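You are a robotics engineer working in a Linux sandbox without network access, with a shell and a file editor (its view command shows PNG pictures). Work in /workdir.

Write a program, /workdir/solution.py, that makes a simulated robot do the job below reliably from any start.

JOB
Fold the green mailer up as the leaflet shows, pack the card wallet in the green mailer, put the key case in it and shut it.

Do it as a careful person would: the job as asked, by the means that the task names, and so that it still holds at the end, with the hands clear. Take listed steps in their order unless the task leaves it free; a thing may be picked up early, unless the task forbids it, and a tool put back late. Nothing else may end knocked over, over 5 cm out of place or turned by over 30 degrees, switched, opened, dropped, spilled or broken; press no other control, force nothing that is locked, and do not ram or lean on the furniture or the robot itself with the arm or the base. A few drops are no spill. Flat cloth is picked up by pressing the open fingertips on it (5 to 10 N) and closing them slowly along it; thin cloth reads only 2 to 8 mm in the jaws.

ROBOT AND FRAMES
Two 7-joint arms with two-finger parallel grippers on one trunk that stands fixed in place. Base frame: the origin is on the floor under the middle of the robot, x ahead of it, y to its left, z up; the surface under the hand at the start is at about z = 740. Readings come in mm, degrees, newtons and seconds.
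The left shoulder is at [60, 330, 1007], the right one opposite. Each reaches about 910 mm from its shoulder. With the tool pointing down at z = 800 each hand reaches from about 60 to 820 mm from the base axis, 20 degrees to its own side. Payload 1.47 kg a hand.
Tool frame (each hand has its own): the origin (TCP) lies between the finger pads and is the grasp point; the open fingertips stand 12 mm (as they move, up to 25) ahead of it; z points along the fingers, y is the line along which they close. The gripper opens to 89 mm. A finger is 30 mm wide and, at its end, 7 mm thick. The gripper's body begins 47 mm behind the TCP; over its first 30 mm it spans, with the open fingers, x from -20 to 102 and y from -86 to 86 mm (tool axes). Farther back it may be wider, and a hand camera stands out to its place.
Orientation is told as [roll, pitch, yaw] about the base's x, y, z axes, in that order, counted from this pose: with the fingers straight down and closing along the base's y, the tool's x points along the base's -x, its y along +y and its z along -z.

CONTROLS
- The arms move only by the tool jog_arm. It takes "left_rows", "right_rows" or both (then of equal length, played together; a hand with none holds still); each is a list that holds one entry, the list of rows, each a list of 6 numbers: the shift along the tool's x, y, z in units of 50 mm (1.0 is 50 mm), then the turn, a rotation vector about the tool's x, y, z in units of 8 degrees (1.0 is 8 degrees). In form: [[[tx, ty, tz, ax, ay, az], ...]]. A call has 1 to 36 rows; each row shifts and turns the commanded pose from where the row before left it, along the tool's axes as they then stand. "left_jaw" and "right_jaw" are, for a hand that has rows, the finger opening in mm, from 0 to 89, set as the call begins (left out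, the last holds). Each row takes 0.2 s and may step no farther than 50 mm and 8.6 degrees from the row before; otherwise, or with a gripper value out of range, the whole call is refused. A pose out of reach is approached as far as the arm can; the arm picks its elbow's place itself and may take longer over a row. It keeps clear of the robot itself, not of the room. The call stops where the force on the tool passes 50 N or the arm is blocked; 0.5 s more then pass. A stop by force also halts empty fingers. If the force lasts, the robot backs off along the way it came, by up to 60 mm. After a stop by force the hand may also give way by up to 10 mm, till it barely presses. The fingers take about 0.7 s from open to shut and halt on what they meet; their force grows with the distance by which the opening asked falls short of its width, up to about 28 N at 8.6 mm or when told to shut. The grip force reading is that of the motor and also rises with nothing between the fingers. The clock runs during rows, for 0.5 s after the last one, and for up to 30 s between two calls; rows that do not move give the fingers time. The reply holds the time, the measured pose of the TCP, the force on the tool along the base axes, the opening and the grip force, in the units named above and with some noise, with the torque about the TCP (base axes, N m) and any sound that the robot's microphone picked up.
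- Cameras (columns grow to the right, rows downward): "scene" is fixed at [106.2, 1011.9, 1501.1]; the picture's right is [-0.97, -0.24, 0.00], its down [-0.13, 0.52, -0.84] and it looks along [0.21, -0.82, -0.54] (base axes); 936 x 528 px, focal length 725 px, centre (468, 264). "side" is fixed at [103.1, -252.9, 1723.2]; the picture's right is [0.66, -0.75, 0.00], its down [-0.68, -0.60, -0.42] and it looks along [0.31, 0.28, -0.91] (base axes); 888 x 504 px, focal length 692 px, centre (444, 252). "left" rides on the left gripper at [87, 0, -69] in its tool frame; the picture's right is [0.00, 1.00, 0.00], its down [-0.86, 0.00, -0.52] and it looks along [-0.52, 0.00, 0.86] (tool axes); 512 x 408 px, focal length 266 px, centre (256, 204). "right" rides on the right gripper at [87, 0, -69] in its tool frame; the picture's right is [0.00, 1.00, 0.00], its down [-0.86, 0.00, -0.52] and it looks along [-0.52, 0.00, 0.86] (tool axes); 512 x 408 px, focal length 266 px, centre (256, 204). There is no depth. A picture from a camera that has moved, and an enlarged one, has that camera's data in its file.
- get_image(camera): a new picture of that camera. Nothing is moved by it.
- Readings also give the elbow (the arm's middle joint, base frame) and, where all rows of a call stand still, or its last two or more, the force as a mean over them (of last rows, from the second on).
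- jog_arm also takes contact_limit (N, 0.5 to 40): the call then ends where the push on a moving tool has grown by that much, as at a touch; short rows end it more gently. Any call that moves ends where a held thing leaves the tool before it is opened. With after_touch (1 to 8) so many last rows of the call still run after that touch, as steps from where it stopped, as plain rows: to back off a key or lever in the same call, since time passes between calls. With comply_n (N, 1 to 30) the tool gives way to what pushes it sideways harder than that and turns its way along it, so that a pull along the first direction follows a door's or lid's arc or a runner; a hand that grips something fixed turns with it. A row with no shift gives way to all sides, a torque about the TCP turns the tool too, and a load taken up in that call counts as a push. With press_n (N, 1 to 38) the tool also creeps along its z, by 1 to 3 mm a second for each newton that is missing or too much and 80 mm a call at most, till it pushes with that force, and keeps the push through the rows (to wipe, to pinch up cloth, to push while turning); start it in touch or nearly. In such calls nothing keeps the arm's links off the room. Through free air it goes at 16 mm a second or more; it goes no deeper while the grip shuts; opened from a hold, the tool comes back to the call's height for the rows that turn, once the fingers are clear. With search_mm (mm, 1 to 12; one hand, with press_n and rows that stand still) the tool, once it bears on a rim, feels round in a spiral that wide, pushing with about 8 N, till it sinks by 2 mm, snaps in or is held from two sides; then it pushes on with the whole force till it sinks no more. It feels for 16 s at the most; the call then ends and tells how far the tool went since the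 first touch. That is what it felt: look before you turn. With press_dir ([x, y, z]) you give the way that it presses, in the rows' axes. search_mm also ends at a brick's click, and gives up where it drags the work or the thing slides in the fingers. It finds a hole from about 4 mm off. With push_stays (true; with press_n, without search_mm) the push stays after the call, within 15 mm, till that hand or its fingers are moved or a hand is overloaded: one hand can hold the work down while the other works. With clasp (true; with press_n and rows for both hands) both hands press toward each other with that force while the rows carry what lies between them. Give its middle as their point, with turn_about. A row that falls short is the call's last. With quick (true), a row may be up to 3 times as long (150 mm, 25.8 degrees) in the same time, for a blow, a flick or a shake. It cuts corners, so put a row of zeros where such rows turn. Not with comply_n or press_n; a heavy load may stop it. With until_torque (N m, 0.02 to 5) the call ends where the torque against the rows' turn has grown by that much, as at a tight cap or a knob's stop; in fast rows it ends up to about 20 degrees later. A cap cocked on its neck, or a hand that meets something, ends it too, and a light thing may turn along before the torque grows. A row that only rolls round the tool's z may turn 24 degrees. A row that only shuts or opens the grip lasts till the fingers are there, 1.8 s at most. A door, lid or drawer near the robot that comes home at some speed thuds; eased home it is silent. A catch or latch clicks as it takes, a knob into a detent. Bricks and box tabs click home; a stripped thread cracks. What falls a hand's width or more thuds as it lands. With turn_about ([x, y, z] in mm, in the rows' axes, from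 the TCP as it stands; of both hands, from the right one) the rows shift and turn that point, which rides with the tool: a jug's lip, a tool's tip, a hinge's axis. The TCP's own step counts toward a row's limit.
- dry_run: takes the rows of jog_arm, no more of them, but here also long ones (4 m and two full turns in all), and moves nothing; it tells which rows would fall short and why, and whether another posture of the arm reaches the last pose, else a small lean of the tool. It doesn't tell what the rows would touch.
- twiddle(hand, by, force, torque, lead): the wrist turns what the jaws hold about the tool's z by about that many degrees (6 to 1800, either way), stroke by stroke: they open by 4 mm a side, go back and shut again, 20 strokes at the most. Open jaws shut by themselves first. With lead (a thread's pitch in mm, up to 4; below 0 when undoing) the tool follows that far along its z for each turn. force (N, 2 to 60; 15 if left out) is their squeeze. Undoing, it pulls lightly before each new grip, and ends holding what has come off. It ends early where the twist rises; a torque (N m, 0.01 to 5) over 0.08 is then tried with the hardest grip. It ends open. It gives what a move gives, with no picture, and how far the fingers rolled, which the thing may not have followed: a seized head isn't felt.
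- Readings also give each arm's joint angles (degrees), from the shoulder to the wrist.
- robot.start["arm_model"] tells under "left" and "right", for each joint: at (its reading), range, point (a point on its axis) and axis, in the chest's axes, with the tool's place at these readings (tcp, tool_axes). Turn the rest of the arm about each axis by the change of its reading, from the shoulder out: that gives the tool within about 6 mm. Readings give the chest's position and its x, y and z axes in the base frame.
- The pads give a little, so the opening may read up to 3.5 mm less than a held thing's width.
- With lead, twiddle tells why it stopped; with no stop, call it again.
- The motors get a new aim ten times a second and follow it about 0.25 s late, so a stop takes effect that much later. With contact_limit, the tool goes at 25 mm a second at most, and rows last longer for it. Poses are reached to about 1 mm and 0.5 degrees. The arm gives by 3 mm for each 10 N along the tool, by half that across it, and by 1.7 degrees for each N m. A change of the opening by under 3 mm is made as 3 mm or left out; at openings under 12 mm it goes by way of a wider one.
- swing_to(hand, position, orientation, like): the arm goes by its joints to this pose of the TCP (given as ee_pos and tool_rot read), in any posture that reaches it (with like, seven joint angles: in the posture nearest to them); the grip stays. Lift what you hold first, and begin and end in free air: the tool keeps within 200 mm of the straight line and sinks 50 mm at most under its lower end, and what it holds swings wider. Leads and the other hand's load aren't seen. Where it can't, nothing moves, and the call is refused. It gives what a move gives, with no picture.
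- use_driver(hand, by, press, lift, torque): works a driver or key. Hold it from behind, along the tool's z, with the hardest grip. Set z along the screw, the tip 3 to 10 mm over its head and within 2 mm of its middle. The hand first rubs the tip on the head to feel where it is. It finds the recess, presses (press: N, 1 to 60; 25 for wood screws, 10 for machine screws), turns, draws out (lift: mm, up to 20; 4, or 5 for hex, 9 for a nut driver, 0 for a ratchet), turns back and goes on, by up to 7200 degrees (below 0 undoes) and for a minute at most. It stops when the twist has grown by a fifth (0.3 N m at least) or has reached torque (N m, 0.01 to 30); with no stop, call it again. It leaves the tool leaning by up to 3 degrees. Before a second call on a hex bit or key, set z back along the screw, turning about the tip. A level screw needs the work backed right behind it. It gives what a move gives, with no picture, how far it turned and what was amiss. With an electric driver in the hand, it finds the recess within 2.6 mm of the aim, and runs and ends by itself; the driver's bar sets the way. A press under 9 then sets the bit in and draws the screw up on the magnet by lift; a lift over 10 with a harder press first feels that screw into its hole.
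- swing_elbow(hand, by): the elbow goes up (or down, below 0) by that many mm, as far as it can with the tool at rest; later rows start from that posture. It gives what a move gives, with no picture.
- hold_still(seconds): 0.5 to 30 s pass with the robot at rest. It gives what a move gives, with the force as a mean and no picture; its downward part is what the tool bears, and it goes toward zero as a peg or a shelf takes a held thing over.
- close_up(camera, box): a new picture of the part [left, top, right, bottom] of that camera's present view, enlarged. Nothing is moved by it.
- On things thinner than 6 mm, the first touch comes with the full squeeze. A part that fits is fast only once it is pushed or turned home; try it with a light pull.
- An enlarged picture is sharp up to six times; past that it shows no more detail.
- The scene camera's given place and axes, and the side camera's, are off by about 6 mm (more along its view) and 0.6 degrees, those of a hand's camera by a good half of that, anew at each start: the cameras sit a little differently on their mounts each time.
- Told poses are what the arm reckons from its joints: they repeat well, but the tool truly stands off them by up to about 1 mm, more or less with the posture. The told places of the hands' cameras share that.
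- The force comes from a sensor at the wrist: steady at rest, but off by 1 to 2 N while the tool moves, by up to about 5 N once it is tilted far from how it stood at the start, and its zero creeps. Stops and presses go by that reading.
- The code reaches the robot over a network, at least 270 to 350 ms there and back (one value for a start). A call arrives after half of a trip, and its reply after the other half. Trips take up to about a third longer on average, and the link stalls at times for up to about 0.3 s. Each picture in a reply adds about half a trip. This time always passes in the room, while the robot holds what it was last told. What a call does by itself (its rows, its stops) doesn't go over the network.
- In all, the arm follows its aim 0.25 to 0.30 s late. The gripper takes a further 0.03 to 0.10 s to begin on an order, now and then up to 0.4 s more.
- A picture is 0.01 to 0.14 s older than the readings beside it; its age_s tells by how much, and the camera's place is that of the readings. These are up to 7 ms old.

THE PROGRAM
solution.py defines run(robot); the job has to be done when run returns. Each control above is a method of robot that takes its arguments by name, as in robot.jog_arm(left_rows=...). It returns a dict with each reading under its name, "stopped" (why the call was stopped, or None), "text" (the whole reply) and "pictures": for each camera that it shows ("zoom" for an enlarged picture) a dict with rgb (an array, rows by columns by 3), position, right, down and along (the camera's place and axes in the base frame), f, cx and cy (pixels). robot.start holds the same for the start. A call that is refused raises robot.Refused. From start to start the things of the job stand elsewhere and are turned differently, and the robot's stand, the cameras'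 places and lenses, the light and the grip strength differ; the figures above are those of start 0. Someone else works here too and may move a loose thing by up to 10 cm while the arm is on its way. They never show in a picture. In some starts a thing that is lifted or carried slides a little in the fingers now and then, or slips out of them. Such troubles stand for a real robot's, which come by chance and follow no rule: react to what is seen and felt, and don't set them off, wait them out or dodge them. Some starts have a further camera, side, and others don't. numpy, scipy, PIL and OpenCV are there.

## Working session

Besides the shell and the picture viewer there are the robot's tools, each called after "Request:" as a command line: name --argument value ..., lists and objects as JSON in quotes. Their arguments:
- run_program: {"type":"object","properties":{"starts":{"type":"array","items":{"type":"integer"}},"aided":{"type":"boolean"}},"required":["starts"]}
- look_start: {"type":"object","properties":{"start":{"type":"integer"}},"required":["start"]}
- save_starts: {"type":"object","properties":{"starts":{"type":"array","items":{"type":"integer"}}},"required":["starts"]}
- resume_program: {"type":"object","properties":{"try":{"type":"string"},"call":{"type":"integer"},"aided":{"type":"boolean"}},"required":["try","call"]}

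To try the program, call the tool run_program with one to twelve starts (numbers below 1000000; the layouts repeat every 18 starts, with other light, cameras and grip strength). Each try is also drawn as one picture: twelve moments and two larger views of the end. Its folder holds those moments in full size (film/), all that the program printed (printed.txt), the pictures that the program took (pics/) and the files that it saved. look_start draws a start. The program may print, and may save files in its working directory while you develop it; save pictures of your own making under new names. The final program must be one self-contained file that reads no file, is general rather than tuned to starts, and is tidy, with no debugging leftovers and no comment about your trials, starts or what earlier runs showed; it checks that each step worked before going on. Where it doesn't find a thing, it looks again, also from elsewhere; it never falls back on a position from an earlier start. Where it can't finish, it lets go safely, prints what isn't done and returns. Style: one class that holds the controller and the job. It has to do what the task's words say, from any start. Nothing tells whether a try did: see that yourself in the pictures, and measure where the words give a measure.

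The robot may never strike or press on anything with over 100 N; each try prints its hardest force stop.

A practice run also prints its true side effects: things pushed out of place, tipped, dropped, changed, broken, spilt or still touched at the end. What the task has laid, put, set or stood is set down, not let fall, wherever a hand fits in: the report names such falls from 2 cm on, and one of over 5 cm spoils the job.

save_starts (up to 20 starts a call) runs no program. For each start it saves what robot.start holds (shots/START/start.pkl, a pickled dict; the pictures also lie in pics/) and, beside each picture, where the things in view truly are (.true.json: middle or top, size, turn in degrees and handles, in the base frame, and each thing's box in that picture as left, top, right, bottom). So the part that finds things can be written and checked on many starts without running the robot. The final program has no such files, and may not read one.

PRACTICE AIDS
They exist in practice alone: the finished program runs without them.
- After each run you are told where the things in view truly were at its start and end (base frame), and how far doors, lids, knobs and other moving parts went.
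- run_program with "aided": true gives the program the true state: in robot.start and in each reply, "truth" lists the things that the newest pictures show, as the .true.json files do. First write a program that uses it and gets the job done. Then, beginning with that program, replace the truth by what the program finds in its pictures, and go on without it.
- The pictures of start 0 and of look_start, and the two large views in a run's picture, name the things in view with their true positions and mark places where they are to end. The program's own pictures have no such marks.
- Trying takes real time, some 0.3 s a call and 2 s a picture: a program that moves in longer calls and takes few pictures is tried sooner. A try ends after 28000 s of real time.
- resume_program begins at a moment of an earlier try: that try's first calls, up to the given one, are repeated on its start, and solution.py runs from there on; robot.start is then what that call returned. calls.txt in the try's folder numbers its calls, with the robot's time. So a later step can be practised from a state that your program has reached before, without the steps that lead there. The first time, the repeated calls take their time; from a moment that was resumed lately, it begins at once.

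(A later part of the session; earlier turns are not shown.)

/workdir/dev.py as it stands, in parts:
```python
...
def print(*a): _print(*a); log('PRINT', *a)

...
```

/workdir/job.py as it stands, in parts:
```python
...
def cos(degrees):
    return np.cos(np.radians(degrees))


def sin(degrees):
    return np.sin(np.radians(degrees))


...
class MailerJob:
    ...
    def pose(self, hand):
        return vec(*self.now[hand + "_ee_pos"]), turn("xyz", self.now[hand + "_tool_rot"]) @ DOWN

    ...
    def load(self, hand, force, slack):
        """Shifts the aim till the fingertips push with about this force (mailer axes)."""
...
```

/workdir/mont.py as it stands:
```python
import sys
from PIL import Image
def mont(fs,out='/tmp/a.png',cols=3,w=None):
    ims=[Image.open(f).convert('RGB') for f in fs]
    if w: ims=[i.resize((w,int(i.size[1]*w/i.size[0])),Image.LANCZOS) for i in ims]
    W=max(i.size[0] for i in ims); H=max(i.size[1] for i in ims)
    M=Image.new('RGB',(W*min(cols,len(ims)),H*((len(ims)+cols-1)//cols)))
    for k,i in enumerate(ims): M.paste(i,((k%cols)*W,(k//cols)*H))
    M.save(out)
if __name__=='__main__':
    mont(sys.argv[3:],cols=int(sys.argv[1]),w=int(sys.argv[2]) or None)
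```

Request:
run_program --starts '[1,4,7,10,12,14,18]' --aided true

```text
start 1: the program ran to its end; ended at 778 s after 254 calls; force stops 2, the hardest at 52 N; side effects: none; picture: runs/053_start1/film.png
truly, at the start (base frame, mm): green mailer middle [362.0, -48.0, 741.0], turned -117.0 degrees; card wallet middle [584.0, 105.0, 748.0], turned 68.0 degrees; green mailer inside top [366.0, -50.0, 743.0], turned -117.0 degrees; key case middle [422.0, -352.0, 748.0], turned 87.0 degrees; green mailer left inner wall middle [446.0, 116.0, 741.0], turned to 0.0 degrees (shut 90.0, open 0.0); green mailer left wall top middle [431.0, 88.0, 741.0], turned to 0.0 degrees (shut 90.0, open 0.0); green mailer left outer wall middle [417.0, 59.0, 741.0], turned to -0.0 degrees (shut 90.0, open 0.0); thread reel middle [510.0, 265.0, 764.0], turned -90.0 degrees; green mailer left front ear middle [340.0, 88.0, 741.0], turned to -0.0 degrees (shut 90.0, open 0.0); leather jaw cover middle [415.0, 275.0, 751.0], turned -102.0 degrees; green mailer left back ear middle [485.0, 14.0, 741.0], turned to 0.0 degrees (shut 90.0, open 0.0); pin knob middle [330.0, 278.0, 749.0], turned 90.0 degrees; thread reel middle [510.0, 340.0, 764.0], turned -90.0 degrees; leather jaw cover middle [415.0, 340.0, 751.0], turned -82.0 degrees; green mailer left lid wing middle [555.0, -33.0, 741.0], turned to 0.0 degrees (shut 90.0, open 0.0); green mailer right back ear middle [385.0, -184.0, 741.0], turned to 0.0 degrees (shut 90.0, open 0.0)
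truly, at the end (base frame, mm): green mailer middle [296.0, 3.0, 742.0], turned -143.0 degrees; card wallet middle [584.0, 105.0, 748.0], turned 68.0 degrees; green mailer inside top [299.0, 0.0, 743.0], turned -143.0 degrees; key case middle [422.0, -352.0, 748.0], turned 87.0 degrees; green mailer tuck flap middle [401.0, -132.0, 876.0], turned to 1.0 degrees (shut 90.0, open 0.0); green mailer right lid wing middle [283.0, -145.0, 829.0], turned to -1.2 degrees (shut 90.0, open 0.0); green mailer lid middle [363.0, -83.0, 829.0], turned to -40.8 degrees (shut 90.0, open 0.0); green mailer right back ear middle [254.0, -119.0, 766.0], turned to -27.5 degrees (shut 90.0, open 0.0); green mailer left lid wing middle [445.0, -27.0, 823.0], turned to -22.8 degrees (shut 90.0, open 0.0); green mailer left front ear middle [344.0, 85.0, 773.0], turned to 90.3 degrees (shut 90.0, open 0.0); green mailer back wall middle [333.0, -45.0, 770.0], turned to 77.3 degrees (shut 90.0, open 0.0); green mailer front wall middle [260.0, 51.0, 770.0], turned to 79.1 degrees (shut 90.0, open 0.0); green mailer left back ear middle [388.0, 27.0, 774.0], turned to 90.1 degrees (shut 90.0, open 0.0); green mailer right front ear middle [206.0, -21.0, 773.0], turned to 90.8 degrees (shut 90.0, open 0.0); green mailer left outer wall middle [392.0, 76.0, 742.0], turned to 0.0 degrees (shut 90.0, open 0.0); green mailer right outer wall middle [201.0, -70.0, 742.0], turned to 0.2 degrees (shut 90.0, open 0.0)
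truly, parts that move: green mailer left inner wall turns from 90 (shut) to 0 (open) degrees: 0 at the start, 0 to 0.4 on the way, 0.2 at the end; green mailer left wall top turns from 90 (shut) to 0 (open) degrees: 0 at the start, -0.4 to 0 on the way, -0.3 at the end; green mailer left outer wall turns from 90 (shut) to 0 (open) degrees: -0 at the start, -0 to -0 on the way, 0 at the end; green mailer left front ear turns from 90 (shut) to 0 (open) degrees: -0 at the start, -27.9 to 151.7 on the way, 90.3 at the end; green mailer left back ear turns from 90 (shut) to 0 (open) degrees: 0 at the start, -53.1 to 151.4 on the way, 90.1 at the end; green mailer left lid wing turns from 90 (shut) to 0 (open) degrees: 0 at the start, -28.4 to 0 on the way, -22.8 at the end; green mailer right back ear turns from 90 (shut) to 0 (open) degrees: 0 at the start, -53.1 to 0 on the way, -27.5 at the end; green mailer right lid wing turns from 90 (shut) to 0 (open) degrees: 0 at the start, -5.7 to 13.9 on the way, -1.2 at the end
while trying to fold the back wall: out of reach
while trying to fold the ears in: stopped in row 4 (right hand): the force on the tool passed its limit at 52 N (the readings are from after the stop); the commanded pose is now the measured one
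while trying to fold the ears in: stopped in row 5 (right hand): the force on the tool passed its limit at 51 N (the readings are from after the stop); the commanded pose is now the measured one
while trying to fold the ears in: out of reach
while trying to fold the ears in: out of reach
while trying to fold the ears in: out of reach
while trying to fold the ears in: out of reach
could not fold the ears in; not done: the ears, the side walls, packing the card wallet and the key case, shutting the mailer

start 4: the program ran to its end; ended at 1082 s after 408 calls; force stops 0; side effects: none; picture: runs/053_start4/film.png
truly, at the start (base frame, mm): green mailer middle [361.0, 86.0, 741.0], turned -121.0 degrees; card wallet middle [323.0, 343.0, 748.0], turned -179.0 degrees; green mailer inside top [364.0, 84.0, 743.0], turned -121.0 degrees; key case middle [548.0, -201.0, 748.0], turned -126.0 degrees; green mailer right lid wing middle [450.0, -85.0, 741.0], turned to 0.0 degrees (shut 90.0, open 0.0); green mailer right back ear middle [374.0, -51.0, 741.0], turned to 0.0 degrees (shut 90.0, open 0.0); green mailer lid middle [502.0, 1.0, 741.0], turned to -0.0 degrees (shut 90.0, open 0.0); green mailer tuck flap middle [568.0, -39.0, 741.0], turned to -0.0 degrees (shut 90.0, open 0.0); green mailer back wall middle [432.0, 43.0, 741.0], turned to -0.0 degrees (shut 90.0, open 0.0); green mailer right outer wall middle [299.0, -17.0, 741.0], turned to -0.0 degrees (shut 90.0, open 0.0); green mailer right wall top middle [282.0, -45.0, 741.0], turned to 0.0 degrees (shut 90.0, open 0.0); green mailer left front ear middle [348.0, 223.0, 741.0], turned to -0.0 degrees (shut 90.0, open 0.0); green mailer right inner wall middle [266.0,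 -72.0, 741.0], turned to 0.0 degrees (shut 90.0, open 0.0); green mailer left wall top middle [439.0, 217.0, 741.0], turned to 0.0 degrees (shut 90.0, open 0.0); green mailer left inner wall middle [456.0, 244.0, 741.0], turned to 0.0 degrees (shut 90.0, open 0.0); green mailer left outer wall middle [423.0, 189.0, 741.0], turned to -0.0 degrees (shut 90.0, open 0.0)
truly, at the end (base frame, mm): green mailer middle [397.0, 65.0, 741.0], turned -89.0 degrees; card wallet middle [396.0, 67.0, 751.0], turned -179.0 degrees; green mailer inside top [401.0, 65.0, 743.0], turned -89.0 degrees; key case middle [398.0, 68.0, 767.0], turned 2.0 degrees; green mailer left wall top middle [395.0, 152.0, 800.0], turned to 81.5 degrees (shut 90.0, open 0.0); green mailer right wall top middle [399.0, -23.0, 799.0], turned to 91.1 degrees (shut 90.0, open 0.0); green mailer left lid wing middle [396.0, 144.0, 776.0], turned to 90.4 degrees (shut 90.0, open 0.0); green mailer right lid wing middle [400.0, -15.0, 776.0], turned to 89.3 degrees (shut 90.0, open 0.0); green mailer left outer wall middle [395.0, 156.0, 771.0], turned to 89.6 degrees (shut 90.0, open 0.0); green mailer left inner wall middle [395.0, 149.0, 772.0], turned to 97.7 degrees (shut 90.0, open 0.0); green mailer right outer wall middle [399.0, -26.0, 771.0], turned to 89.5 degrees (shut 90.0, open 0.0); green mailer right inner wall middle [399.0, -19.0, 771.0], turned to 88.2 degrees (shut 90.0, open 0.0); green mailer left back ear middle [424.0, 153.0, 769.0], turned to 89.5 degrees (shut 90.0, open 0.0); green mailer left front ear middle [364.0, 151.0, 769.0], turned to 89.5 degrees (shut 90.0, open 0.0); green mailer right back ear middle [429.0, -22.0, 769.0], turned to 89.5 degrees (shut 90.0, open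 0.0); green mailer right front ear middle [369.0, -24.0, 769.0], turned to 89.5 degrees (shut 90.0, open 0.0)
truly, parts that move: green mailer right lid wing turns from 90 (shut) to 0 (open) degrees: 0 at the start, -15 to 150.6 on the way, 89.3 at the end; green mailer right back ear turns from 90 (shut) to 0 (open) degrees: 0 at the start, -46.2 to 148 on the way, 89.5 at the end; green mailer lid turns from 90 (shut) to 0 (open) degrees: -0 at the start, -63.9 to 91.2 on the way, 91.2 at the end; green mailer tuck flap turns from 90 (shut) to 0 (open) degrees: -0 at the start, -0 to 117.1 on the way, 88.3 at the end; green mailer back wall turns from 90 (shut) to 0 (open) degrees: -0 at the start, -0 to 151.3 on the way, 91.3 at the end; green mailer right outer wall turns from 90 (shut) to 0 (open) degrees: -0 at the start, -0 to 90.5 on the way, 89.5 at the end; green mailer right wall top turns from 90 (shut) to 0 (open) degrees: 0 at the start, 0 to 99 on the way, 91.1 at the end; green mailer left front ear turns from 90 (shut) to 0 (open) degrees: -0 at the start, -29.9 to 154.1 on the way, 89.5 at the end
done: the mailer is folded, packed and shut

start 7: the program ran to its end; ended at 485 s after 199 calls; force stops 0; side effects: none; picture: runs/053_start7/film.png
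truly, at the start (base frame, mm): green mailer middle [451.0, -2.0, 741.0], turned -68.0 degrees; card wallet middle [558.0, 241.0, 748.0], turned -172.0 degrees; green mailer inside top [455.0, -1.0, 743.0], turned -68.0 degrees; key case middle [622.0, -242.0, 748.0], turned 48.0 degrees; green mailer right inner wall middle [521.0, -173.0, 741.0], turned to 0.0 degrees (shut 90.0, open 0.0); green mailer right wall top middle [509.0, -143.0, 741.0], turned to 0.0 degrees (shut 90.0, open 0.0); green mailer right front ear middle [418.0, -136.0, 741.0], turned to -0.0 degrees (shut 90.0, open 0.0); green mailer right outer wall middle [497.0, -113.0, 741.0], turned to -0.0 degrees (shut 90.0, open 0.0); green mailer right back ear middle [569.0, -74.0, 741.0], turned to 0.0 degrees (shut 90.0, open 0.0); green mailer left inner wall middle [382.0, 168.0, 741.0], turned to 0.0 degrees (shut 90.0, open 0.0); green mailer left wall top middle [394.0, 139.0, 741.0], turned to 0.0 degrees (shut 90.0, open 0.0); green mailer left outer wall middle [406.0, 109.0, 741.0], turned to -0.0 degrees (shut 90.0, open 0.0); green mailer left back ear middle [485.0, 132.0, 741.0], turned to 0.0 degrees (shut 90.0, open 0.0); pin knob middle [480.0, 328.0, 749.0], turned 90.0 degrees; green mailer front wall middle [375.0, -33.0, 741.0], turned to 0.0 degrees (shut 90.0, open 0.0); green mailer left front ear middle [334.0, 70.0, 741.0], turned to -0.0 degrees (shut 90.0, open 0.0)
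truly, at the end (base frame, mm): green mailer middle [434.0, -3.0, 742.0], turned -69.0 degrees; card wallet middle [368.0, 162.0, 751.0], turned -69.0 degrees; green mailer inside top [438.0, -1.0, 743.0], turned -69.0 degrees; key case middle [622.0, -242.0, 748.0], turned 48.0 degrees; green mailer tuck flap middle [559.0, 44.0, 908.0], turned to 1.0 degrees (shut 90.0, open 0.0); green mailer left lid wing middle [484.0, 123.0, 844.0], turned to 1.4 degrees (shut 90.0, open 0.0); green mailer right lid wing middle [555.0, -65.0, 843.0], turned to -0.0 degrees (shut 90.0, open 0.0); green mailer lid middle [519.0, 29.0, 843.0], turned to -26.0 degrees (shut 90.0, open 0.0); green mailer left back ear middle [454.0, 123.0, 768.0], turned to -12.6 degrees (shut 90.0, open 0.0); green mailer right front ear middle [417.0, -127.0, 769.0], turned to -13.3 degrees (shut 90.0, open 0.0); green mailer right back ear middle [532.0, -84.0, 768.0], turned to -12.6 degrees (shut 90.0, open 0.0); green mailer left front ear middle [339.0, 79.0, 769.0], turned to -13.3 degrees (shut 90.0, open 0.0); green mailer back wall middle [489.0, 18.0, 770.0], turned to 82.6 degrees (shut 90.0, open 0.0); green mailer front wall middle [383.0, -22.0, 770.0], turned to 87.5 degrees (shut 90.0, open 0.0); green mailer left wall top middle [381.0, 140.0, 741.0], turned to -0.0 degrees (shut 90.0, open 0.0); green mailer right wall top middle [488.0, -145.0, 742.0], turned to -0.3 degrees (shut 90.0, open 0.0)
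truly, parts that move: green mailer right inner wall turns from 90 (shut) to 0 (open) degrees: 0 at the start, 0 to 0.3 on the way, 0.2 at the end; green mailer right wall top turns from 90 (shut) to 0 (open) degrees: 0 at the start, -0.3 to 0 on the way, -0.3 at the end; green mailer right front ear turns from 90 (shut) to 0 (open) degrees: -0 at the start, -27.9 to -0 on the way, -13.3 at the end; green mailer right outer wall turns from 90 (shut) to 0 (open) degrees: -0 at the start, -0 to -0 on the way, 0 at the end; green mailer right back ear turns from 90 (shut) to 0 (open) degrees: 0 at the start, -26.7 to 0 on the way, -12.6 at the end; green mailer left inner wall turns from 90 (shut) to 0 (open) degrees: 0 at the start, 0 to 0 on the way, 0 at the end; green mailer left wall top turns from 90 (shut) to 0 (open) degrees: 0 at the start, 0 to 0 on the way, -0 at the end; green mailer left outer wall turns from 90 (shut) to 0 (open) degrees: -0 at the start, -0 to -0 on the way, -0 at the end
while trying to move the card wallet: the card wallet has moved
while trying to move the card wallet: the card wallet has moved
while trying to move the card wallet: the card wallet has moved
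while trying to move the card wallet: the card wallet has moved
could not move the card wallet; not done: the back wall, the ears, the side walls, packing the card wallet and the key case, shutting the mailer

start 10: the program ran to its end; ended at 511 s after 177 calls; force stops 0; side effects: none; picture: runs/053_start10/film.png
truly, at the start (base frame, mm): green mailer middle [362.0, -4.0, 741.0], turned -69.0 degrees; card wallet middle [374.0, 323.0, 748.0], turned -90.0 degrees; green mailer inside top [365.0, -2.0, 743.0], turned -69.0 degrees; key case middle [427.0, -245.0, 748.0], turned 87.0 degrees; green mailer left lid wing middle [480.0, 149.0, 741.0], turned to 0.0 degrees (shut 90.0, open 0.0); green mailer left back ear middle [398.0, 129.0, 741.0], turned to 0.0 degrees (shut 90.0, open 0.0); thread reel middle [510.0, 415.0, 764.0], turned -90.0 degrees; leather jaw cover middle [415.0, 425.0, 751.0], turned -102.0 degrees; green mailer right wall top middle [416.0, -146.0, 741.0], turned to 0.0 degrees (shut 90.0, open 0.0); green mailer right inner wall middle [427.0, -176.0, 741.0], turned to 0.0 degrees (shut 90.0, open 0.0); green mailer right outer wall middle [404.0, -116.0, 741.0], turned to -0.0 degrees (shut 90.0, open 0.0); green mailer left inner wall middle [296.0, 168.0, 741.0], turned to 0.0 degrees (shut 90.0, open 0.0); green mailer right back ear middle [477.0, -78.0, 741.0], turned to 0.0 degrees (shut 90.0, open 0.0); green mailer left wall top middle [307.0, 139.0, 741.0], turned to 0.0 degrees (shut 90.0, open 0.0); green mailer left outer wall middle [319.0, 109.0, 741.0], turned to -0.0 degrees (shut 90.0, open 0.0); green mailer right front ear middle [325.0, -136.0, 741.0], turned to -0.0 degrees (shut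 90.0, open 0.0)
truly, at the end (base frame, mm): green mailer middle [350.0, -8.0, 741.0], turned -74.0 degrees; card wallet middle [374.0, 323.0, 748.0], turned -90.0 degrees; green mailer inside top [354.0, -7.0, 743.0], turned -74.0 degrees; key case middle [427.0, -245.0, 748.0], turned 87.0 degrees; green mailer left lid wing middle [411.0, 115.0, 842.0], turned to 1.3 degrees (shut 90.0, open 0.0); green mailer tuck flap middle [483.0, 31.0, 905.0], turned to 1.0 degrees (shut 90.0, open 0.0); green mailer right lid wing middle [468.0, -78.0, 842.0], turned to 0.0 degrees (shut 90.0, open 0.0); green mailer lid middle [439.0, 18.0, 841.0], turned to -27.4 degrees (shut 90.0, open 0.0); green mailer left back ear middle [380.0, 116.0, 768.0], turned to -13.4 degrees (shut 90.0, open 0.0); green mailer right front ear middle [322.0, -131.0, 769.0], turned to -12.9 degrees (shut 90.0, open 0.0); green mailer right back ear middle [442.0, -96.0, 768.0], turned to -13.4 degrees (shut 90.0, open 0.0); green mailer left front ear middle [266.0, 84.0, 769.0], turned to 0.8 degrees (shut 90.0, open 0.0); green mailer right wall top middle [392.0, -154.0, 742.0], turned to -0.3 degrees (shut 90.0, open 0.0); green mailer left wall top middle [307.0, 139.0, 742.0], turned to 0.0 degrees (shut 90.0, open 0.0); green mailer right outer wall middle [383.0, -123.0, 742.0], turned to 0.0 degrees (shut 90.0, open 0.0); green mailer back wall middle [406.0, 9.0, 770.0], turned to 81.5 degrees (shut 90.0, open 0.0)
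truly, parts that move: green mailer left lid wing turns from 90 (shut) to 0 (open) degrees: 0 at the start, 0 to 13.4 on the way, 1.3 at the end; green mailer left back ear turns from 90 (shut) to 0 (open) degrees: 0 at the start, -27.9 to 0 on the way, -13.4 at the end; green mailer right wall top turns from 90 (shut) to 0 (open) degrees: 0 at the start, -0.4 to 0 on the way, -0.3 at the end; green mailer right inner wall turns from 90 (shut) to 0 (open) degrees: 0 at the start, 0 to 0.4 on the way, 0.3 at the end; green mailer right outer wall turns from 90 (shut) to 0 (open) degrees: -0 at the start, -0 to 0.1 on the way, 0 at the end; green mailer left inner wall turns from 90 (shut) to 0 (open) degrees: 0 at the start, 0 to 0 on the way, 0 at the end; green mailer right back ear turns from 90 (shut) to 0 (open) degrees: 0 at the start, -27.9 to 0 on the way, -13.4 at the end; green mailer left wall top turns from 90 (shut) to 0 (open) degrees: 0 at the start, 0 to 0 on the way, 0 at the end
while trying to fold the ears in: out of reach
while trying to fold the ears in: out of reach
while trying to fold the ears in: out of reach
while trying to fold the ears in: out of reach
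could not fold the ears in; not done: the ears, the side walls, packing the card wallet and the key case, shutting the mailer

start 12: the program ran to its end; ended at 204 s after 78 calls; force stops 0; side effects: none; picture: runs/053_start12/film.png
truly, at the start (base frame, mm): green mailer middle [315.0, -13.0, 741.0], turned -109.0 degrees; card wallet middle [462.0, 236.0, 748.0], turned -93.0 degrees; green mailer inside top [319.0, -14.0, 743.0], turned -109.0 degrees; key case middle [316.0, -259.0, 748.0], turned 99.0 degrees; green mailer right lid wing middle [439.0, -161.0, 741.0], turned to 0.0 degrees (shut 90.0, open 0.0); green mailer right back ear middle [357.0, -144.0, 741.0], turned to 0.0 degrees (shut 90.0, open 0.0); green mailer lid middle [471.0, -66.0, 741.0], turned to -0.0 degrees (shut 90.0, open 0.0); green mailer back wall middle [394.0, -39.0, 741.0], turned to -0.0 degrees (shut 90.0, open 0.0); green mailer tuck flap middle [544.0, -90.0, 741.0], turned to -0.0 degrees (shut 90.0, open 0.0); green mailer left inner wall middle [374.0, 162.0, 741.0], turned to 0.0 degrees (shut 90.0, open 0.0); green mailer right outer wall middle [277.0, -127.0, 741.0], turned to -0.0 degrees (shut 90.0, open 0.0); green mailer left wall top middle [364.0, 132.0, 741.0], turned to 0.0 degrees (shut 90.0, open 0.0); green mailer left back ear middle [428.0, 66.0, 741.0], turned to 0.0 degrees (shut 90.0, open 0.0); green mailer right wall top middle [266.0, -157.0, 741.0], turned to 0.0 degrees (shut 90.0, open 0.0); green mailer left outer wall middle [354.0, 101.0, 741.0], turned to -0.0 degrees (shut 90.0, open 0.0); green mailer right inner wall middle [256.0, -187.0, 741.0], turned to 0.0 degrees (shut 90.0, open 0.0)
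truly, at the end (base frame, mm): green mailer middle [303.0, 2.0, 742.0], turned -111.0 degrees; card wallet middle [462.0, 236.0, 748.0], turned -93.0 degrees; green mailer inside top [307.0, 1.0, 743.0], turned -111.0 degrees; key case middle [316.0, -259.0, 748.0], turned 99.0 degrees; green mailer right back ear middle [340.0, -130.0, 742.0], turned to 0.0 degrees (shut 90.0, open 0.0); green mailer right wall top middle [249.0, -140.0, 742.0], turned to -0.0 degrees (shut 90.0, open 0.0); green mailer left wall top middle [356.0, 145.0, 742.0], turned to -0.0 degrees (shut 90.0, open 0.0); green mailer right outer wall middle [261.0, -110.0, 742.0], turned to 0.0 degrees (shut 90.0, open 0.0); green mailer left outer wall middle [345.0, 115.0, 742.0], turned to 0.0 degrees (shut 90.0, open 0.0); green mailer left front ear middle [266.0, 135.0, 742.0], turned to 0.0 degrees (shut 90.0, open 0.0); green mailer right inner wall middle [238.0, -170.0, 742.0], turned to -0.0 degrees (shut 90.0, open 0.0); green mailer left inner wall middle [368.0, 175.0, 742.0], turned to -0.0 degrees (shut 90.0, open 0.0); green mailer right lid wing middle [422.0, -150.0, 742.0], turned to 0.0 degrees (shut 90.0, open 0.0); green mailer left back ear middle [418.0, 78.0, 742.0], turned to 0.0 degrees (shut 90.0, open 0.0); green mailer back wall middle [381.0, -27.0, 742.0], turned to 0.0 degrees (shut 90.0, open 0.0); green mailer right front ear middle [187.0, -73.0, 742.0], turned to 0.0 degrees (shut 90.0, open 0.0)
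truly, parts that move: green mailer right lid wing turns from 90 (shut) to 0 (open) degrees: 0 at the start, 0 to 0 on the way, 0 at the end; green mailer right back ear turns from 90 (shut) to 0 (open) degrees: 0 at the start, 0 to 0 on the way, 0 at the end; green mailer lid turns from 90 (shut) to 0 (open) degrees: -0 at the start, -0 to -0 on the way, -0 at the end; green mailer back wall turns from 90 (shut) to 0 (open) degrees: -0 at the start, -0 to -0 on the way, 0 at the end; green mailer tuck flap turns from 90 (shut) to 0 (open) degrees: -0 at the start, -0 to -0 on the way, -0 at the end; green mailer left inner wall turns from 90 (shut) to 0 (open) degrees: 0 at the start, 0 to 0 on the way, -0 at the end; green mailer right outer wall turns from 90 (shut) to 0 (open) degrees: -0 at the start, -0 to -0 on the way, 0 at the end; green mailer left wall top turns from 90 (shut) to 0 (open) degrees: 0 at the start, 0 to 0 on the way, -0 at the end
could not fold the front wall; not done: the front wall, the back wall, the ears, the side walls, packing the card wallet and the key case, shutting the mailer

start 14: the program ran to its end; ended at 1211 s after 418 calls; force stops 0; side effects: none; picture: runs/053_start14/film.png
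truly, at the start (base frame, mm): green mailer middle [418.0, -25.0, 741.0], turned -103.0 degrees; card wallet middle [575.0, 176.0, 748.0], turned 4.0 degrees; green mailer inside top [422.0, -26.0, 743.0], turned -103.0 degrees; key case middle [648.0, -266.0, 748.0], turned -94.0 degrees; green mailer left inner wall middle [459.0, 154.0, 741.0], turned to 0.0 degrees (shut 90.0, open 0.0); leather jaw cover middle [515.0, 325.0, 751.0], turned -102.0 degrees; green mailer left wall top middle [452.0, 123.0, 741.0], turned to 0.0 degrees (shut 90.0, open 0.0); green mailer right lid wing middle [556.0, -160.0, 741.0], turned to 0.0 degrees (shut 90.0, open 0.0); pin knob middle [430.0, 328.0, 749.0], turned 90.0 degrees; green mailer right back ear middle [473.0, -152.0, 741.0], turned to 0.0 degrees (shut 90.0, open 0.0); thread reel middle [610.0, 315.0, 764.0], turned -90.0 degrees; green mailer left outer wall middle [444.0, 92.0, 741.0], turned to -0.0 degrees (shut 90.0, open 0.0); green mailer left back ear middle [522.0, 65.0, 741.0], turned to 0.0 degrees (shut 90.0, open 0.0); leather jaw cover middle [515.0, 390.0, 751.0], turned -82.0 degrees; green mailer right inner wall middle [377.0, -205.0, 741.0], turned to 0.0 degrees (shut 90.0, open 0.0); green mailer right wall top middle [384.0, -174.0, 741.0], turned to 0.0 degrees (shut 90.0, open 0.0)
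truly, at the end (base frame, mm): green mailer middle [407.0, -12.0, 741.0], turned -95.0 degrees; card wallet middle [409.0, -12.0, 751.0], turned -5.0 degrees; green mailer inside top [411.0, -13.0, 743.0], turned -95.0 degrees; key case middle [407.0, -16.0, 767.0], turned -4.0 degrees; green mailer left wall top middle [415.0, 75.0, 800.0], turned to 88.6 degrees (shut 90.0, open 0.0); green mailer right wall top middle [399.0, -100.0, 799.0], turned to 92.8 degrees (shut 90.0, open 0.0); green mailer right lid wing middle [400.0, -92.0, 776.0], turned to 89.8 degrees (shut 90.0, open 0.0); green mailer left lid wing middle [415.0, 66.0, 776.0], turned to 91.3 degrees (shut 90.0, open 0.0); green mailer right outer wall middle [399.0, -103.0, 771.0], turned to 89.5 degrees (shut 90.0, open 0.0); green mailer left outer wall middle [415.0, 78.0, 771.0], turned to 89.5 degrees (shut 90.0, open 0.0); green mailer left inner wall middle [415.0, 71.0, 771.0], turned to 90.7 degrees (shut 90.0, open 0.0); green mailer right inner wall middle [399.0, -96.0, 771.0], turned to 86.5 degrees (shut 90.0, open 0.0); green mailer right back ear middle [428.0, -102.0, 769.0], turned to 89.5 degrees (shut 90.0, open 0.0); green mailer left front ear middle [384.0, 78.0, 769.0], turned to 89.5 degrees (shut 90.0, open 0.0); green mailer left back ear middle [445.0, 72.0, 769.0], turned to 89.5 degrees (shut 90.0, open 0.0); green mailer right front ear middle [368.0, -97.0, 769.0], turned to 89.5 degrees (shut 90.0, open 0.0)
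truly, parts that move: green mailer left inner wall turns from 90 (shut) to 0 (open) degrees: 0 at the start, 0 to 109.9 on the way, 90.7 at the end; green mailer left wall top turns from 90 (shut) to 0 (open) degrees: 0 at the start, -0.3 to 95 on the way, 88.6 at the end; green mailer right lid wing turns from 90 (shut) to 0 (open) degrees: 0 at the start, -0.1 to 151.4 on the way, 89.8 at the end; green mailer right back ear turns from 90 (shut) to 0 (open) degrees: 0 at the start, -37.1 to 148.9 on the way, 89.5 at the end; green mailer left outer wall turns from 90 (shut) to 0 (open) degrees: -0 at the start, -0 to 90.4 on the way, 89.5 at the end; green mailer left back ear turns from 90 (shut) to 0 (open) degrees: 0 at the start, -37.1 to 147.1 on the way, 89.5 at the end; green mailer right inner wall turns from 90 (shut) to 0 (open) degrees: 0 at the start, 0 to 108.4 on the way, 86.5 at the end; green mailer right wall top turns from 90 (shut) to 0 (open) degrees: 0 at the start, 0 to 99.3 on the way, 92.8 at the end
done: the mailer is folded, packed and shut

start 18: the program ran to its end; ended at 440 s after 148 calls; force stops 4, the hardest at 86 N; side effects: none; picture: runs/053_start18/film.png
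truly, at the start (base frame, mm): green mailer middle [333.0, -56.0, 741.0], turned -60.0 degrees; card wallet middle [410.0, 237.0, 748.0], turned 119.0 degrees; green mailer inside top [337.0, -54.0, 743.0], turned -60.0 degrees; key case middle [569.0, -315.0, 748.0], turned -119.0 degrees; green mailer left lid wing middle [426.0, 114.0, 741.0], turned to 0.0 degrees (shut 90.0, open 0.0); green mailer right inner wall middle [425.0, -215.0, 741.0], turned to 0.0 degrees (shut 90.0, open 0.0); green mailer lid middle [476.0, 26.0, 741.0], turned to -0.0 degrees (shut 90.0, open 0.0); green mailer right wall top middle [409.0, -188.0, 741.0], turned to 0.0 degrees (shut 90.0, open 0.0); green mailer left back ear middle [349.0, 81.0, 741.0], turned to 0.0 degrees (shut 90.0, open 0.0); green mailer tuck flap middle [543.0, 65.0, 741.0], turned to -0.0 degrees (shut 90.0, open 0.0); green mailer back wall middle [405.0, -14.0, 741.0], turned to -0.0 degrees (shut 90.0, open 0.0); green mailer right outer wall middle [393.0, -160.0, 741.0], turned to -0.0 degrees (shut 90.0, open 0.0); green mailer right front ear middle [317.0, -193.0, 741.0], turned to -0.0 degrees (shut 90.0, open 0.0); thread reel middle [510.0, 315.0, 764.0], turned -90.0 degrees; green mailer right back ear middle [459.0, -111.0, 741.0], turned to 0.0 degrees (shut 90.0, open 0.0); green mailer left outer wall middle [274.0, 49.0, 741.0], turned to -0.0 degrees (shut 90.0, open 0.0)
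truly, at the end (base frame, mm): green mailer middle [323.0, -54.0, 741.0], turned -60.0 degrees; card wallet middle [410.0, 237.0, 748.0], turned 119.0 degrees; green mailer inside top [326.0, -52.0, 743.0], turned -60.0 degrees; key case middle [569.0, -315.0, 748.0], turned -119.0 degrees; green mailer tuck flap middle [387.0, -18.0, 925.0], turned to 1.5 degrees (shut 90.0, open 0.0); green mailer left lid wing middle [338.0, 71.0, 848.0], turned to 1.4 degrees (shut 90.0, open 0.0); green mailer lid middle [388.0, -17.0, 848.0], turned to 22.6 degrees (shut 90.0, open 0.0); green mailer right lid wing middle [438.0, -104.0, 848.0], turned to 0.0 degrees (shut 90.0, open 0.0); green mailer left back ear middle [324.0, 75.0, 767.0], turned to 0.0 degrees (shut 90.0, open 0.0); green mailer right front ear middle [324.0, -180.0, 769.0], turned to -13.5 degrees (shut 90.0, open 0.0); green mailer back wall middle [379.0, -22.0, 769.0], turned to 68.1 degrees (shut 90.0, open 0.0); green mailer front wall middle [275.0, -81.0, 770.0], turned to 87.3 degrees (shut 90.0, open 0.0); green mailer left front ear middle [215.0, 12.0, 769.0], turned to -13.5 degrees (shut 90.0, open 0.0); green mailer right back ear middle [434.0, -119.0, 767.0], turned to 0.0 degrees (shut 90.0, open 0.0); green mailer left outer wall middle [264.0, 51.0, 742.0], turned to 0.0 degrees (shut 90.0, open 0.0); green mailer left wall top middle [248.0, 79.0, 742.0], turned to -0.0 degrees (shut 90.0, open 0.0)
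truly, parts that move: green mailer left lid wing turns from 90 (shut) to 0 (open) degrees: 0 at the start, -0.2 to 13.5 on the way, 1.4 at the end; green mailer right inner wall turns from 90 (shut) to 0 (open) degrees: 0 at the start, 0 to 0.4 on the way, 0.3 at the end; green mailer lid turns from 90 (shut) to 0 (open) degrees: -0 at the start, -0 to 43.4 on the way, 22.6 at the end; green mailer right wall top turns from 90 (shut) to 0 (open) degrees: 0 at the start, -0.3 to 0 on the way, -0.3 at the end; green mailer left back ear turns from 90 (shut) to 0 (open) degrees: 0 at the start, 0 to 0 on the way, 0 at the end; green mailer tuck flap turns from 90 (shut) to 0 (open) degrees: -0 at the start, -0 to 1.6 on the way, 1.5 at the end; green mailer back wall turns from 90 (shut) to 0 (open) degrees: -0 at the start, -0 to 120.6 on the way, 68.1 at the end; green mailer right outer wall turns from 90 (shut) to 0 (open) degrees: -0 at the start, -0 to -0 on the way, 0 at the end
while trying to fold the back wall: stopped in row 2 (right hand): the force on the tool passed its limit at 86 N (the readings are from after the stop); the commanded pose is now the measured one
while trying to fold the back wall: stopped in row 2 (right hand): the force on the tool passed its limit at 61 N (the readings are from after the stop); the commanded pose is now the measured one
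while trying to fold the back wall: stopped in row 2 (right hand): the force on the tool passed its limit at 79 N (the readings are from after the stop); the commanded pose is now the measured one
while trying to fold the back wall: stopped in row 3 (right hand): the force on the tool passed its limit at 75 N (the readings are from after the stop); the commanded pose is now the measured one
could not fold the back wall; not done: the back wall, the ears, the side walls, packing the card wallet and the key case, shutting the mailer
```

```bash
cd /workdir
cat > sq.sh <<'EOF'
#!/bin/bash
sed -E 's/ +/ /g; s/\[ /[/g; s/\. / /g; s/\.\]/]/g; s/jog_a //; s/-0([] ])/0\1/g; s/; the commanded pose.*\|/|/; s/the force on the tool passed its limit at/F/; s/ \(the reading[^|]*//' | cut -c1-${W:-170}
EOF
chmod +x sq.sh; echo 18; awk '/## +sweep_back/{c++} c>=1' runs/053_start18/log.txt | head -42 | tail -26 | ./sq.sh; echo 12; sed -n 13,50p runs/053_start12/log.txt | grep -v 'swing\|close\|hold_' | ./sq.sh
```

```text
18
99 close t0 |
100 close t0 |
== look @100: [321.4 -56.1 29.7] err[-0.6 -0.1 -0.3] F87 B68 L24 lfe-13 rfe-13 share0.89
## crease_back ([1, -1],)
101 swing t293 r[-97.1 -123.1 282.4]F[0 0 0]w68 |
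102 swing t298 l[181.7 71.1 276.9]F[0 0 0]w0 |
103 t300 r[-20.2 9 175.9]F[0 0 1]w0 |
104 t302 r[-20.1 9.1 15.2]F[0 0 0]w0 |
105 t303 r[-19.9 9.8 6.1]F[-8 -3 21]w0 |
106 t304 r[-19.6 10 6.1]F[-3 -2 10]w0 STOP stopped in row 2 (right hand): F 86 N|
PRINT while trying to fold the back wall: stopped in row 2 (right hand): F 86 N
107 t308 r[-95.9 -123.8 275.7]F[0 0 0]w0 |
108 swing t313 l[77 123.7 309.2]F[-1 0 0]w0 |
109 swing t320 r[-63.4 -119.4 314.6]F[0 0 0]w0 |
110 hold_ t322 |
111 close t0 |
112 close t0 |
== look @112: [322.1 -55.4 29.7] err[0.1 -0.4 -0.3] F87 B68 L24 lfe-13 rfe-13 share0.87
## crease_back ([1, -1],)
113 swing t332 r[-94.6 -122.5 277 ]F[0 0 0]w0 |
114 swing t337 l[182 70.7 277 ]F[-1 0 0]w0 |
115 t339 r[-20 9.8 176.5]F[0 0 0]w0 |
116 t341 r[-19.9 10.2 15.5]F[0 0 0]w0 |
117 t342 r[-19.6 9.5 6.8]F[-2 0 5]w0 |
118 t343 r[-18.3 10.4 6.4]F[-3 -1 9]w0 STOP stopped in row 2 (right hand): F 61 N|
PRINT while trying to fold the back wall: stopped in row 2 (right hand): F 61 N
12
## lift_front ({1: 'left', -1: 'right'},)
13 t33 r[-137.6 -30.7 55.3]F[0 0 0]w0 |
14 t35 l[27.3 -29.6 178.4]F[1 0 1]w0 |
15 t37 l[26.7 -29.7 17.7]F[1 1 1]w0 |
16 t38 l[27.2 -29.2 10.3]F[1 1 3]w0 |
17 t41 l[27.2 -29 8.9]F[6 1 30]w0 |
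18 t44 r[-133.1 -30.1 4.6]F[0 0 0]w0 |
19 t46 r[-80.9 -31.4 4.3]F[0 0 0]w0 |
20 t54 r[10.8 -31.5 41.4]F[-13 0 -4]w0 |
21 t56 r[-138.8 -27 66.5]F[0 -1 0]w0 |
22 t59 l[-38.4 155.1 268.4]F[1 0 1]w0 r[-81.7 -196.8 274.7]F[0 0 0]w0 | box[-4 2]-0
== look @27: [310.5 -9.5 -19.1] err[-0.5 0.5 -0.1] share0.83
## lift_front ({1: 'left', -1: 'right'},)
30 t77 r[-137 -30.1 55.9]F[0 0 0]w0 |
31 t79 l[27.1 -30.7 179.5]F[1 1 1]w0 |
32 t81 l[27.8 -30 19 ]F[0 0 1]w0 |
33 t83 l[27.8 -30.4 10.4]F[0 1 2]w0 |
34 t85 l[27.4 -30.3 8.7]F[6 -1 29]w0 |
35 t88 r[-132.5 -30.2 4.4]F[0 0 0]w0 |
36 t91 r[-72.9 -29.8 4.3]F[0 0 0]w0 |
37 t99 r[11.5 -32 40.5]F[-15 0 -5]w0 |
38 t101 r[-137.5 -25.3 67.3]F[0 0 0]w0 |
39 t104 l[-37.7 154.3 267.9]F[0 0 1]w0 r[-77.4 -195.8 274.9]F[0 0 0]w0 | box[-4 3]-1
== look @44: [307.3 -5.3 -19.6] err[-0.7 -0.3 0.4] L-2/0 share0.84
```

```bash
cd /workdir && for r in 1 10; do echo $r; grep -E 'TXT|STOP|posture|^##|MOVED' runs/053_start$r/log.txt | sed -n '5,19p' | W=330 ./sq.sh; done; grep -H MOVED runs/053*/log.txt | grep -v 'start1/' | ./sq.sh | awk -F: '{c[$1]++; if(c[$1]<3) print}'
```

```text
1
## lift_front ({1: 'left', -1: 'right'},)
## crease_front ({1: 'left', -1: 'right'},)
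## lift_lid ([-1],)
## raise_back ([-1],)
77 t220 r[61.2 82.5 128.6]F[2 0 1]w0 TXT right hand out of reach, approached as far as the arm can: row 30 (row 30: the arm would meet the robot's body; short by 7.0 mm and 0.0 degrees) | rw2 L40 B72
 MOVED mailer [-43 33 1]
## sweep_back ([-1, 1],)
96 t278 l[-4.3 -163.4 67.3]F[-1 0 0]w69 r[157.4 -10.2 222.1]F[0 0 0]w0 STOP stopped in row 3 (left hand): the held thing left the tool|
## crease_back ([-1, 1],)
## fold_ear ([1], [-1])
129 t388 r[-9.5 -35 6.2]F[1 -2 5]w0 STOP stopped in row 4 (right hand): F 52 N|
## fold_ear ([1], [-1])
## fold_ear ([1], [1])
158 t476 r[-9.5 -35.2 6 ]F[6 -7 50]w0 STOP stopped in row 5 (right hand): F 51 N|
## fold_ear ([1], [1])
10
## sweep_back ([1, -1],)
96 t264 l[150.4 1.9 210.7]F[0 0 0]w0 r[-5.7 -165.3 59.4]F[0 0 0]w70 STOP stopped in row 2 (right hand): the held thing left the tool|
## crease_back ([1, -1],)
## fold_ear ([1], [-1])
 posture left 11 [-82.7 82.3 161 157.2 -35 88.2 -69.7]
132 t376 l[-60 135.7 11.6]F[-1 0 0]w0 TXT left hand out of reach, approached as far as the arm can: row 9 (row 9: the arm would meet the robot's body; short by 5.0 mm and 2.0 degrees) | lfe16
## fold_ear ([1], [-1])
 posture left 13 [-122.9 74.8 172 160.5 -9.2 70.4 -107.5]
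145 t416 l[-87.9 140.6 127.7]F[0 0 0]w0 TXT left hand out of reach, approached as far as the arm can: row 5 (row 5: the arm would meet the robot's body; short by 21.0 mm and 0.0 degrees) |
## fold_ear ([1], [-1])
 posture left 13 [-115.5 75.8 168.6 160.3 -15.2 71.7 -101.2]
158 t456 l[-89.2 141.1 131.6]F[0 0 0]w0 TXT left hand out of reach, approached as far as the arm can: row 5 (row 5: the arm would meet the robot's body; short by 23.0 mm and 0.0 degrees) |
## fold_ear ([1], [-1])
 posture left 13 [-119.6 75 171.3 160.5 -11.3 70.6 -104.6]
171 t494 l[-87 141 130.4]F[0 -1 0]w0 TXT left hand out of reach, approached as far as the arm can: row 5 (row 5: the arm would meet the robot's body; short by 23.0 mm and 0.0 degrees) |
runs/053_start14/log.txt: MOVED leather jaw cover [0 65 0] to [515 390 751] -82.0
runs/053_start14/log.txt: MOVED leather jaw cover [0 -65 0] to [515 325 751] -102.0
runs/053_start18/log.txt: MOVED thread reel [0 75 0] to [510 390 764] -90.0
runs/053_start18/log.txt: MOVED thread reel [0 -75 0] to [510 315 764] -90.0
runs/053_start4/log.txt: MOVED mailer [1 -1 40]
runs/053_start4/log.txt: MOVED mailer [-1 1 -40]
runs/053_start7/log.txt: MOVED leather jaw cover [0 65 0] to [565 390 751] -82.0
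runs/053_start7/log.txt: MOVED thread reel [0 75 0] to [660 390 764] -90.0
```

```bash
cd /workdir
python3 - <<'EOF'
import json,glob,numpy as np
L=json.load(open('layouts.json'))
for k in range(18):
    l=L[str(k)]; m=l['green mailer']; th=(m['yaw']+270)%360-180; c=np.array(m['centre'][:2]); R=np.array([[np.cos(np.radians(th)),-np.sin(np.radians(th))],[np.sin(np.radians(th)),np.cos(np.radians(th))]])
    T={}
    for f in glob.glob(f'shots/{k}/pics/*.true.json'):
        d=json.load(open(f)); d=d if isinstance(d,list) else d.get('things',d)
        for t in d: T[t['name'],tuple(np.round(t['centre']))]=t
    oth=[t for t in T.values() if not t['name'].startswith('green mailer') and t['name'] not in('card wallet','key case')]
    near=sorted(oth,key=lambda t:t['centre'][1])[:2]
    tip=lambda v:(c+R@[-136,v])[0]
    print(k,c.astype(int),int(th),'tipx',int(tip(-30*np.sign(th or 1))),int(tip(-55*np.sign(th or 1))),'W',np.int32(l['card wallet']['centre'][:2]),'K',np.int32(l['key case']['centre'][:2]),[(t['name'][:8],*map(int,t['centre'][:2])) for t in near])
EOF
python3 mont.py 3 520 shots/12/pics/000_scene.png shots/1/pics/000_scene.png shots/17/pics/000_scene.png
```

```text
Traceback (most recent call last):
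  File "<stdin>", line 8, in <module>
KeyError: 'centre'
```

View /tmp/a.png

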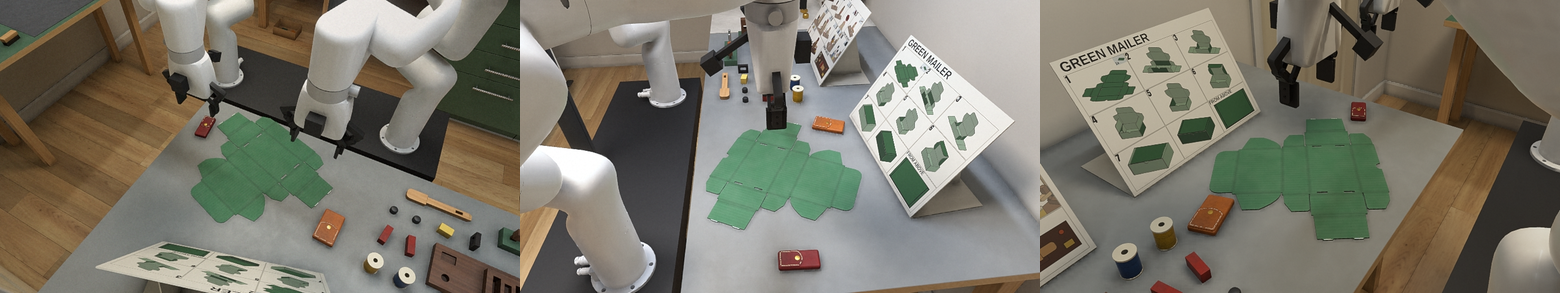

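```bash
cd /workdir && python3 - <<'EOF'
import json,glob,numpy as np
L=json.load(open('layouts.json'))
for k in range(18):
    l=L[str(k)]; m=l['green mailer']; th=(m['yaw']+270)%360-180; c=np.array(m['centre'][:2]); R=np.array([[np.cos(np.radians(th)),-np.sin(np.radians(th))],[np.sin(np.radians(th)),np.cos(np.radians(th))]])
    T={}
    for f in glob.glob(f'shots/{k}/pics/*.true.json'):
        d=json.load(open(f)); d=d if isinstance(d,list) else d.get('things',d)
        for t in d:
            if 'centre' in t: T[t['name'],tuple(np.round(t['centre']))]=t
    oth=[t for t in T.values() if not t['name'].startswith('green mailer') and t['name'] not in('card wallet','key case')]
    near=sorted(oth,key=lambda t:t['centre'][1])[:1]
    tip=lambda v:(c+R@[-136,v])[0]
    print(k,c.astype(int),int(th),'tipx',int(tip(-30*np.sign(th or 1))),int(tip(-55*np.sign(th or 1))),'W',np.int32(l['card wallet']['centre'][:2]),'K',np.int32(l['key case']['centre'][:2]),[(t['name'][:8],*map(int,t['centre'][:2])) for t in near])
EOF
```

```text
0 [333 -56] 30 tipx 230 242 W [410 237] K [ 569 -315] [('thread r', 510, 315)]
1 [362 -48] -27 tipx 254 265 W [584 105] K [ 422 -352] [('thread r', 510, 265)]
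2 [367  10] -33 tipx 269 282 W [290 297] K [ 307 -258] []
3 [373 -58] 22 tipx 258 267 W [485 215] K [ 608 -229] []
4 [361  86] -31 tipx 259 272 W [323 343] K [ 548 -201] []
5 [435 107] 21 tipx 318 327 W [518 353] K [ 485 -150] [('thread r', 610, 415)]
6 [318  -7] 4 tipx 184 186 W [538 250] K [ 476 -215] [('mailer l', 740, -72)]
7 [451  -2] 22 tipx 336 345 W [558 241] K [ 622 -242] [('pin knob', 480, 328)]
8 [338  -3] -12 tipx 211 216 W [589 237] K [ 339 -270] []
9 [379 -17] 8 tipx 248 251 W [428 242] K [ 421 -318] [('thread r', 560, 315)]
10 [362  -4] 21 tipx 245 254 W [374 323] K [ 427 -245] [('thread r', 510, 415)]
11 [359  15] 3 tipx 224 226 W [308 282] K [ 400 -258] []
12 [315 -13] -19 tipx 196 204 W [462 236] K [ 316 -259] []
13 [447  29] 0 tipx 311 311 W [654 285] K [ 582 -198] [('thread r', 610, 415)]
14 [418 -25] -13 tipx 292 297 W [575 176] K [ 648 -266] [('thread r', 610, 315)]
15 [319 -57] 18 tipx 198 206 W [446 218] K [ 332 -326] [('thread r', 510, 315)]
16 [433  20] -15 tipx 309 315 W [582 304] K [ 452 -232] []
17 [478   4] 37 tipx 387 402 W [590 270] K [ 545 -246] []
```

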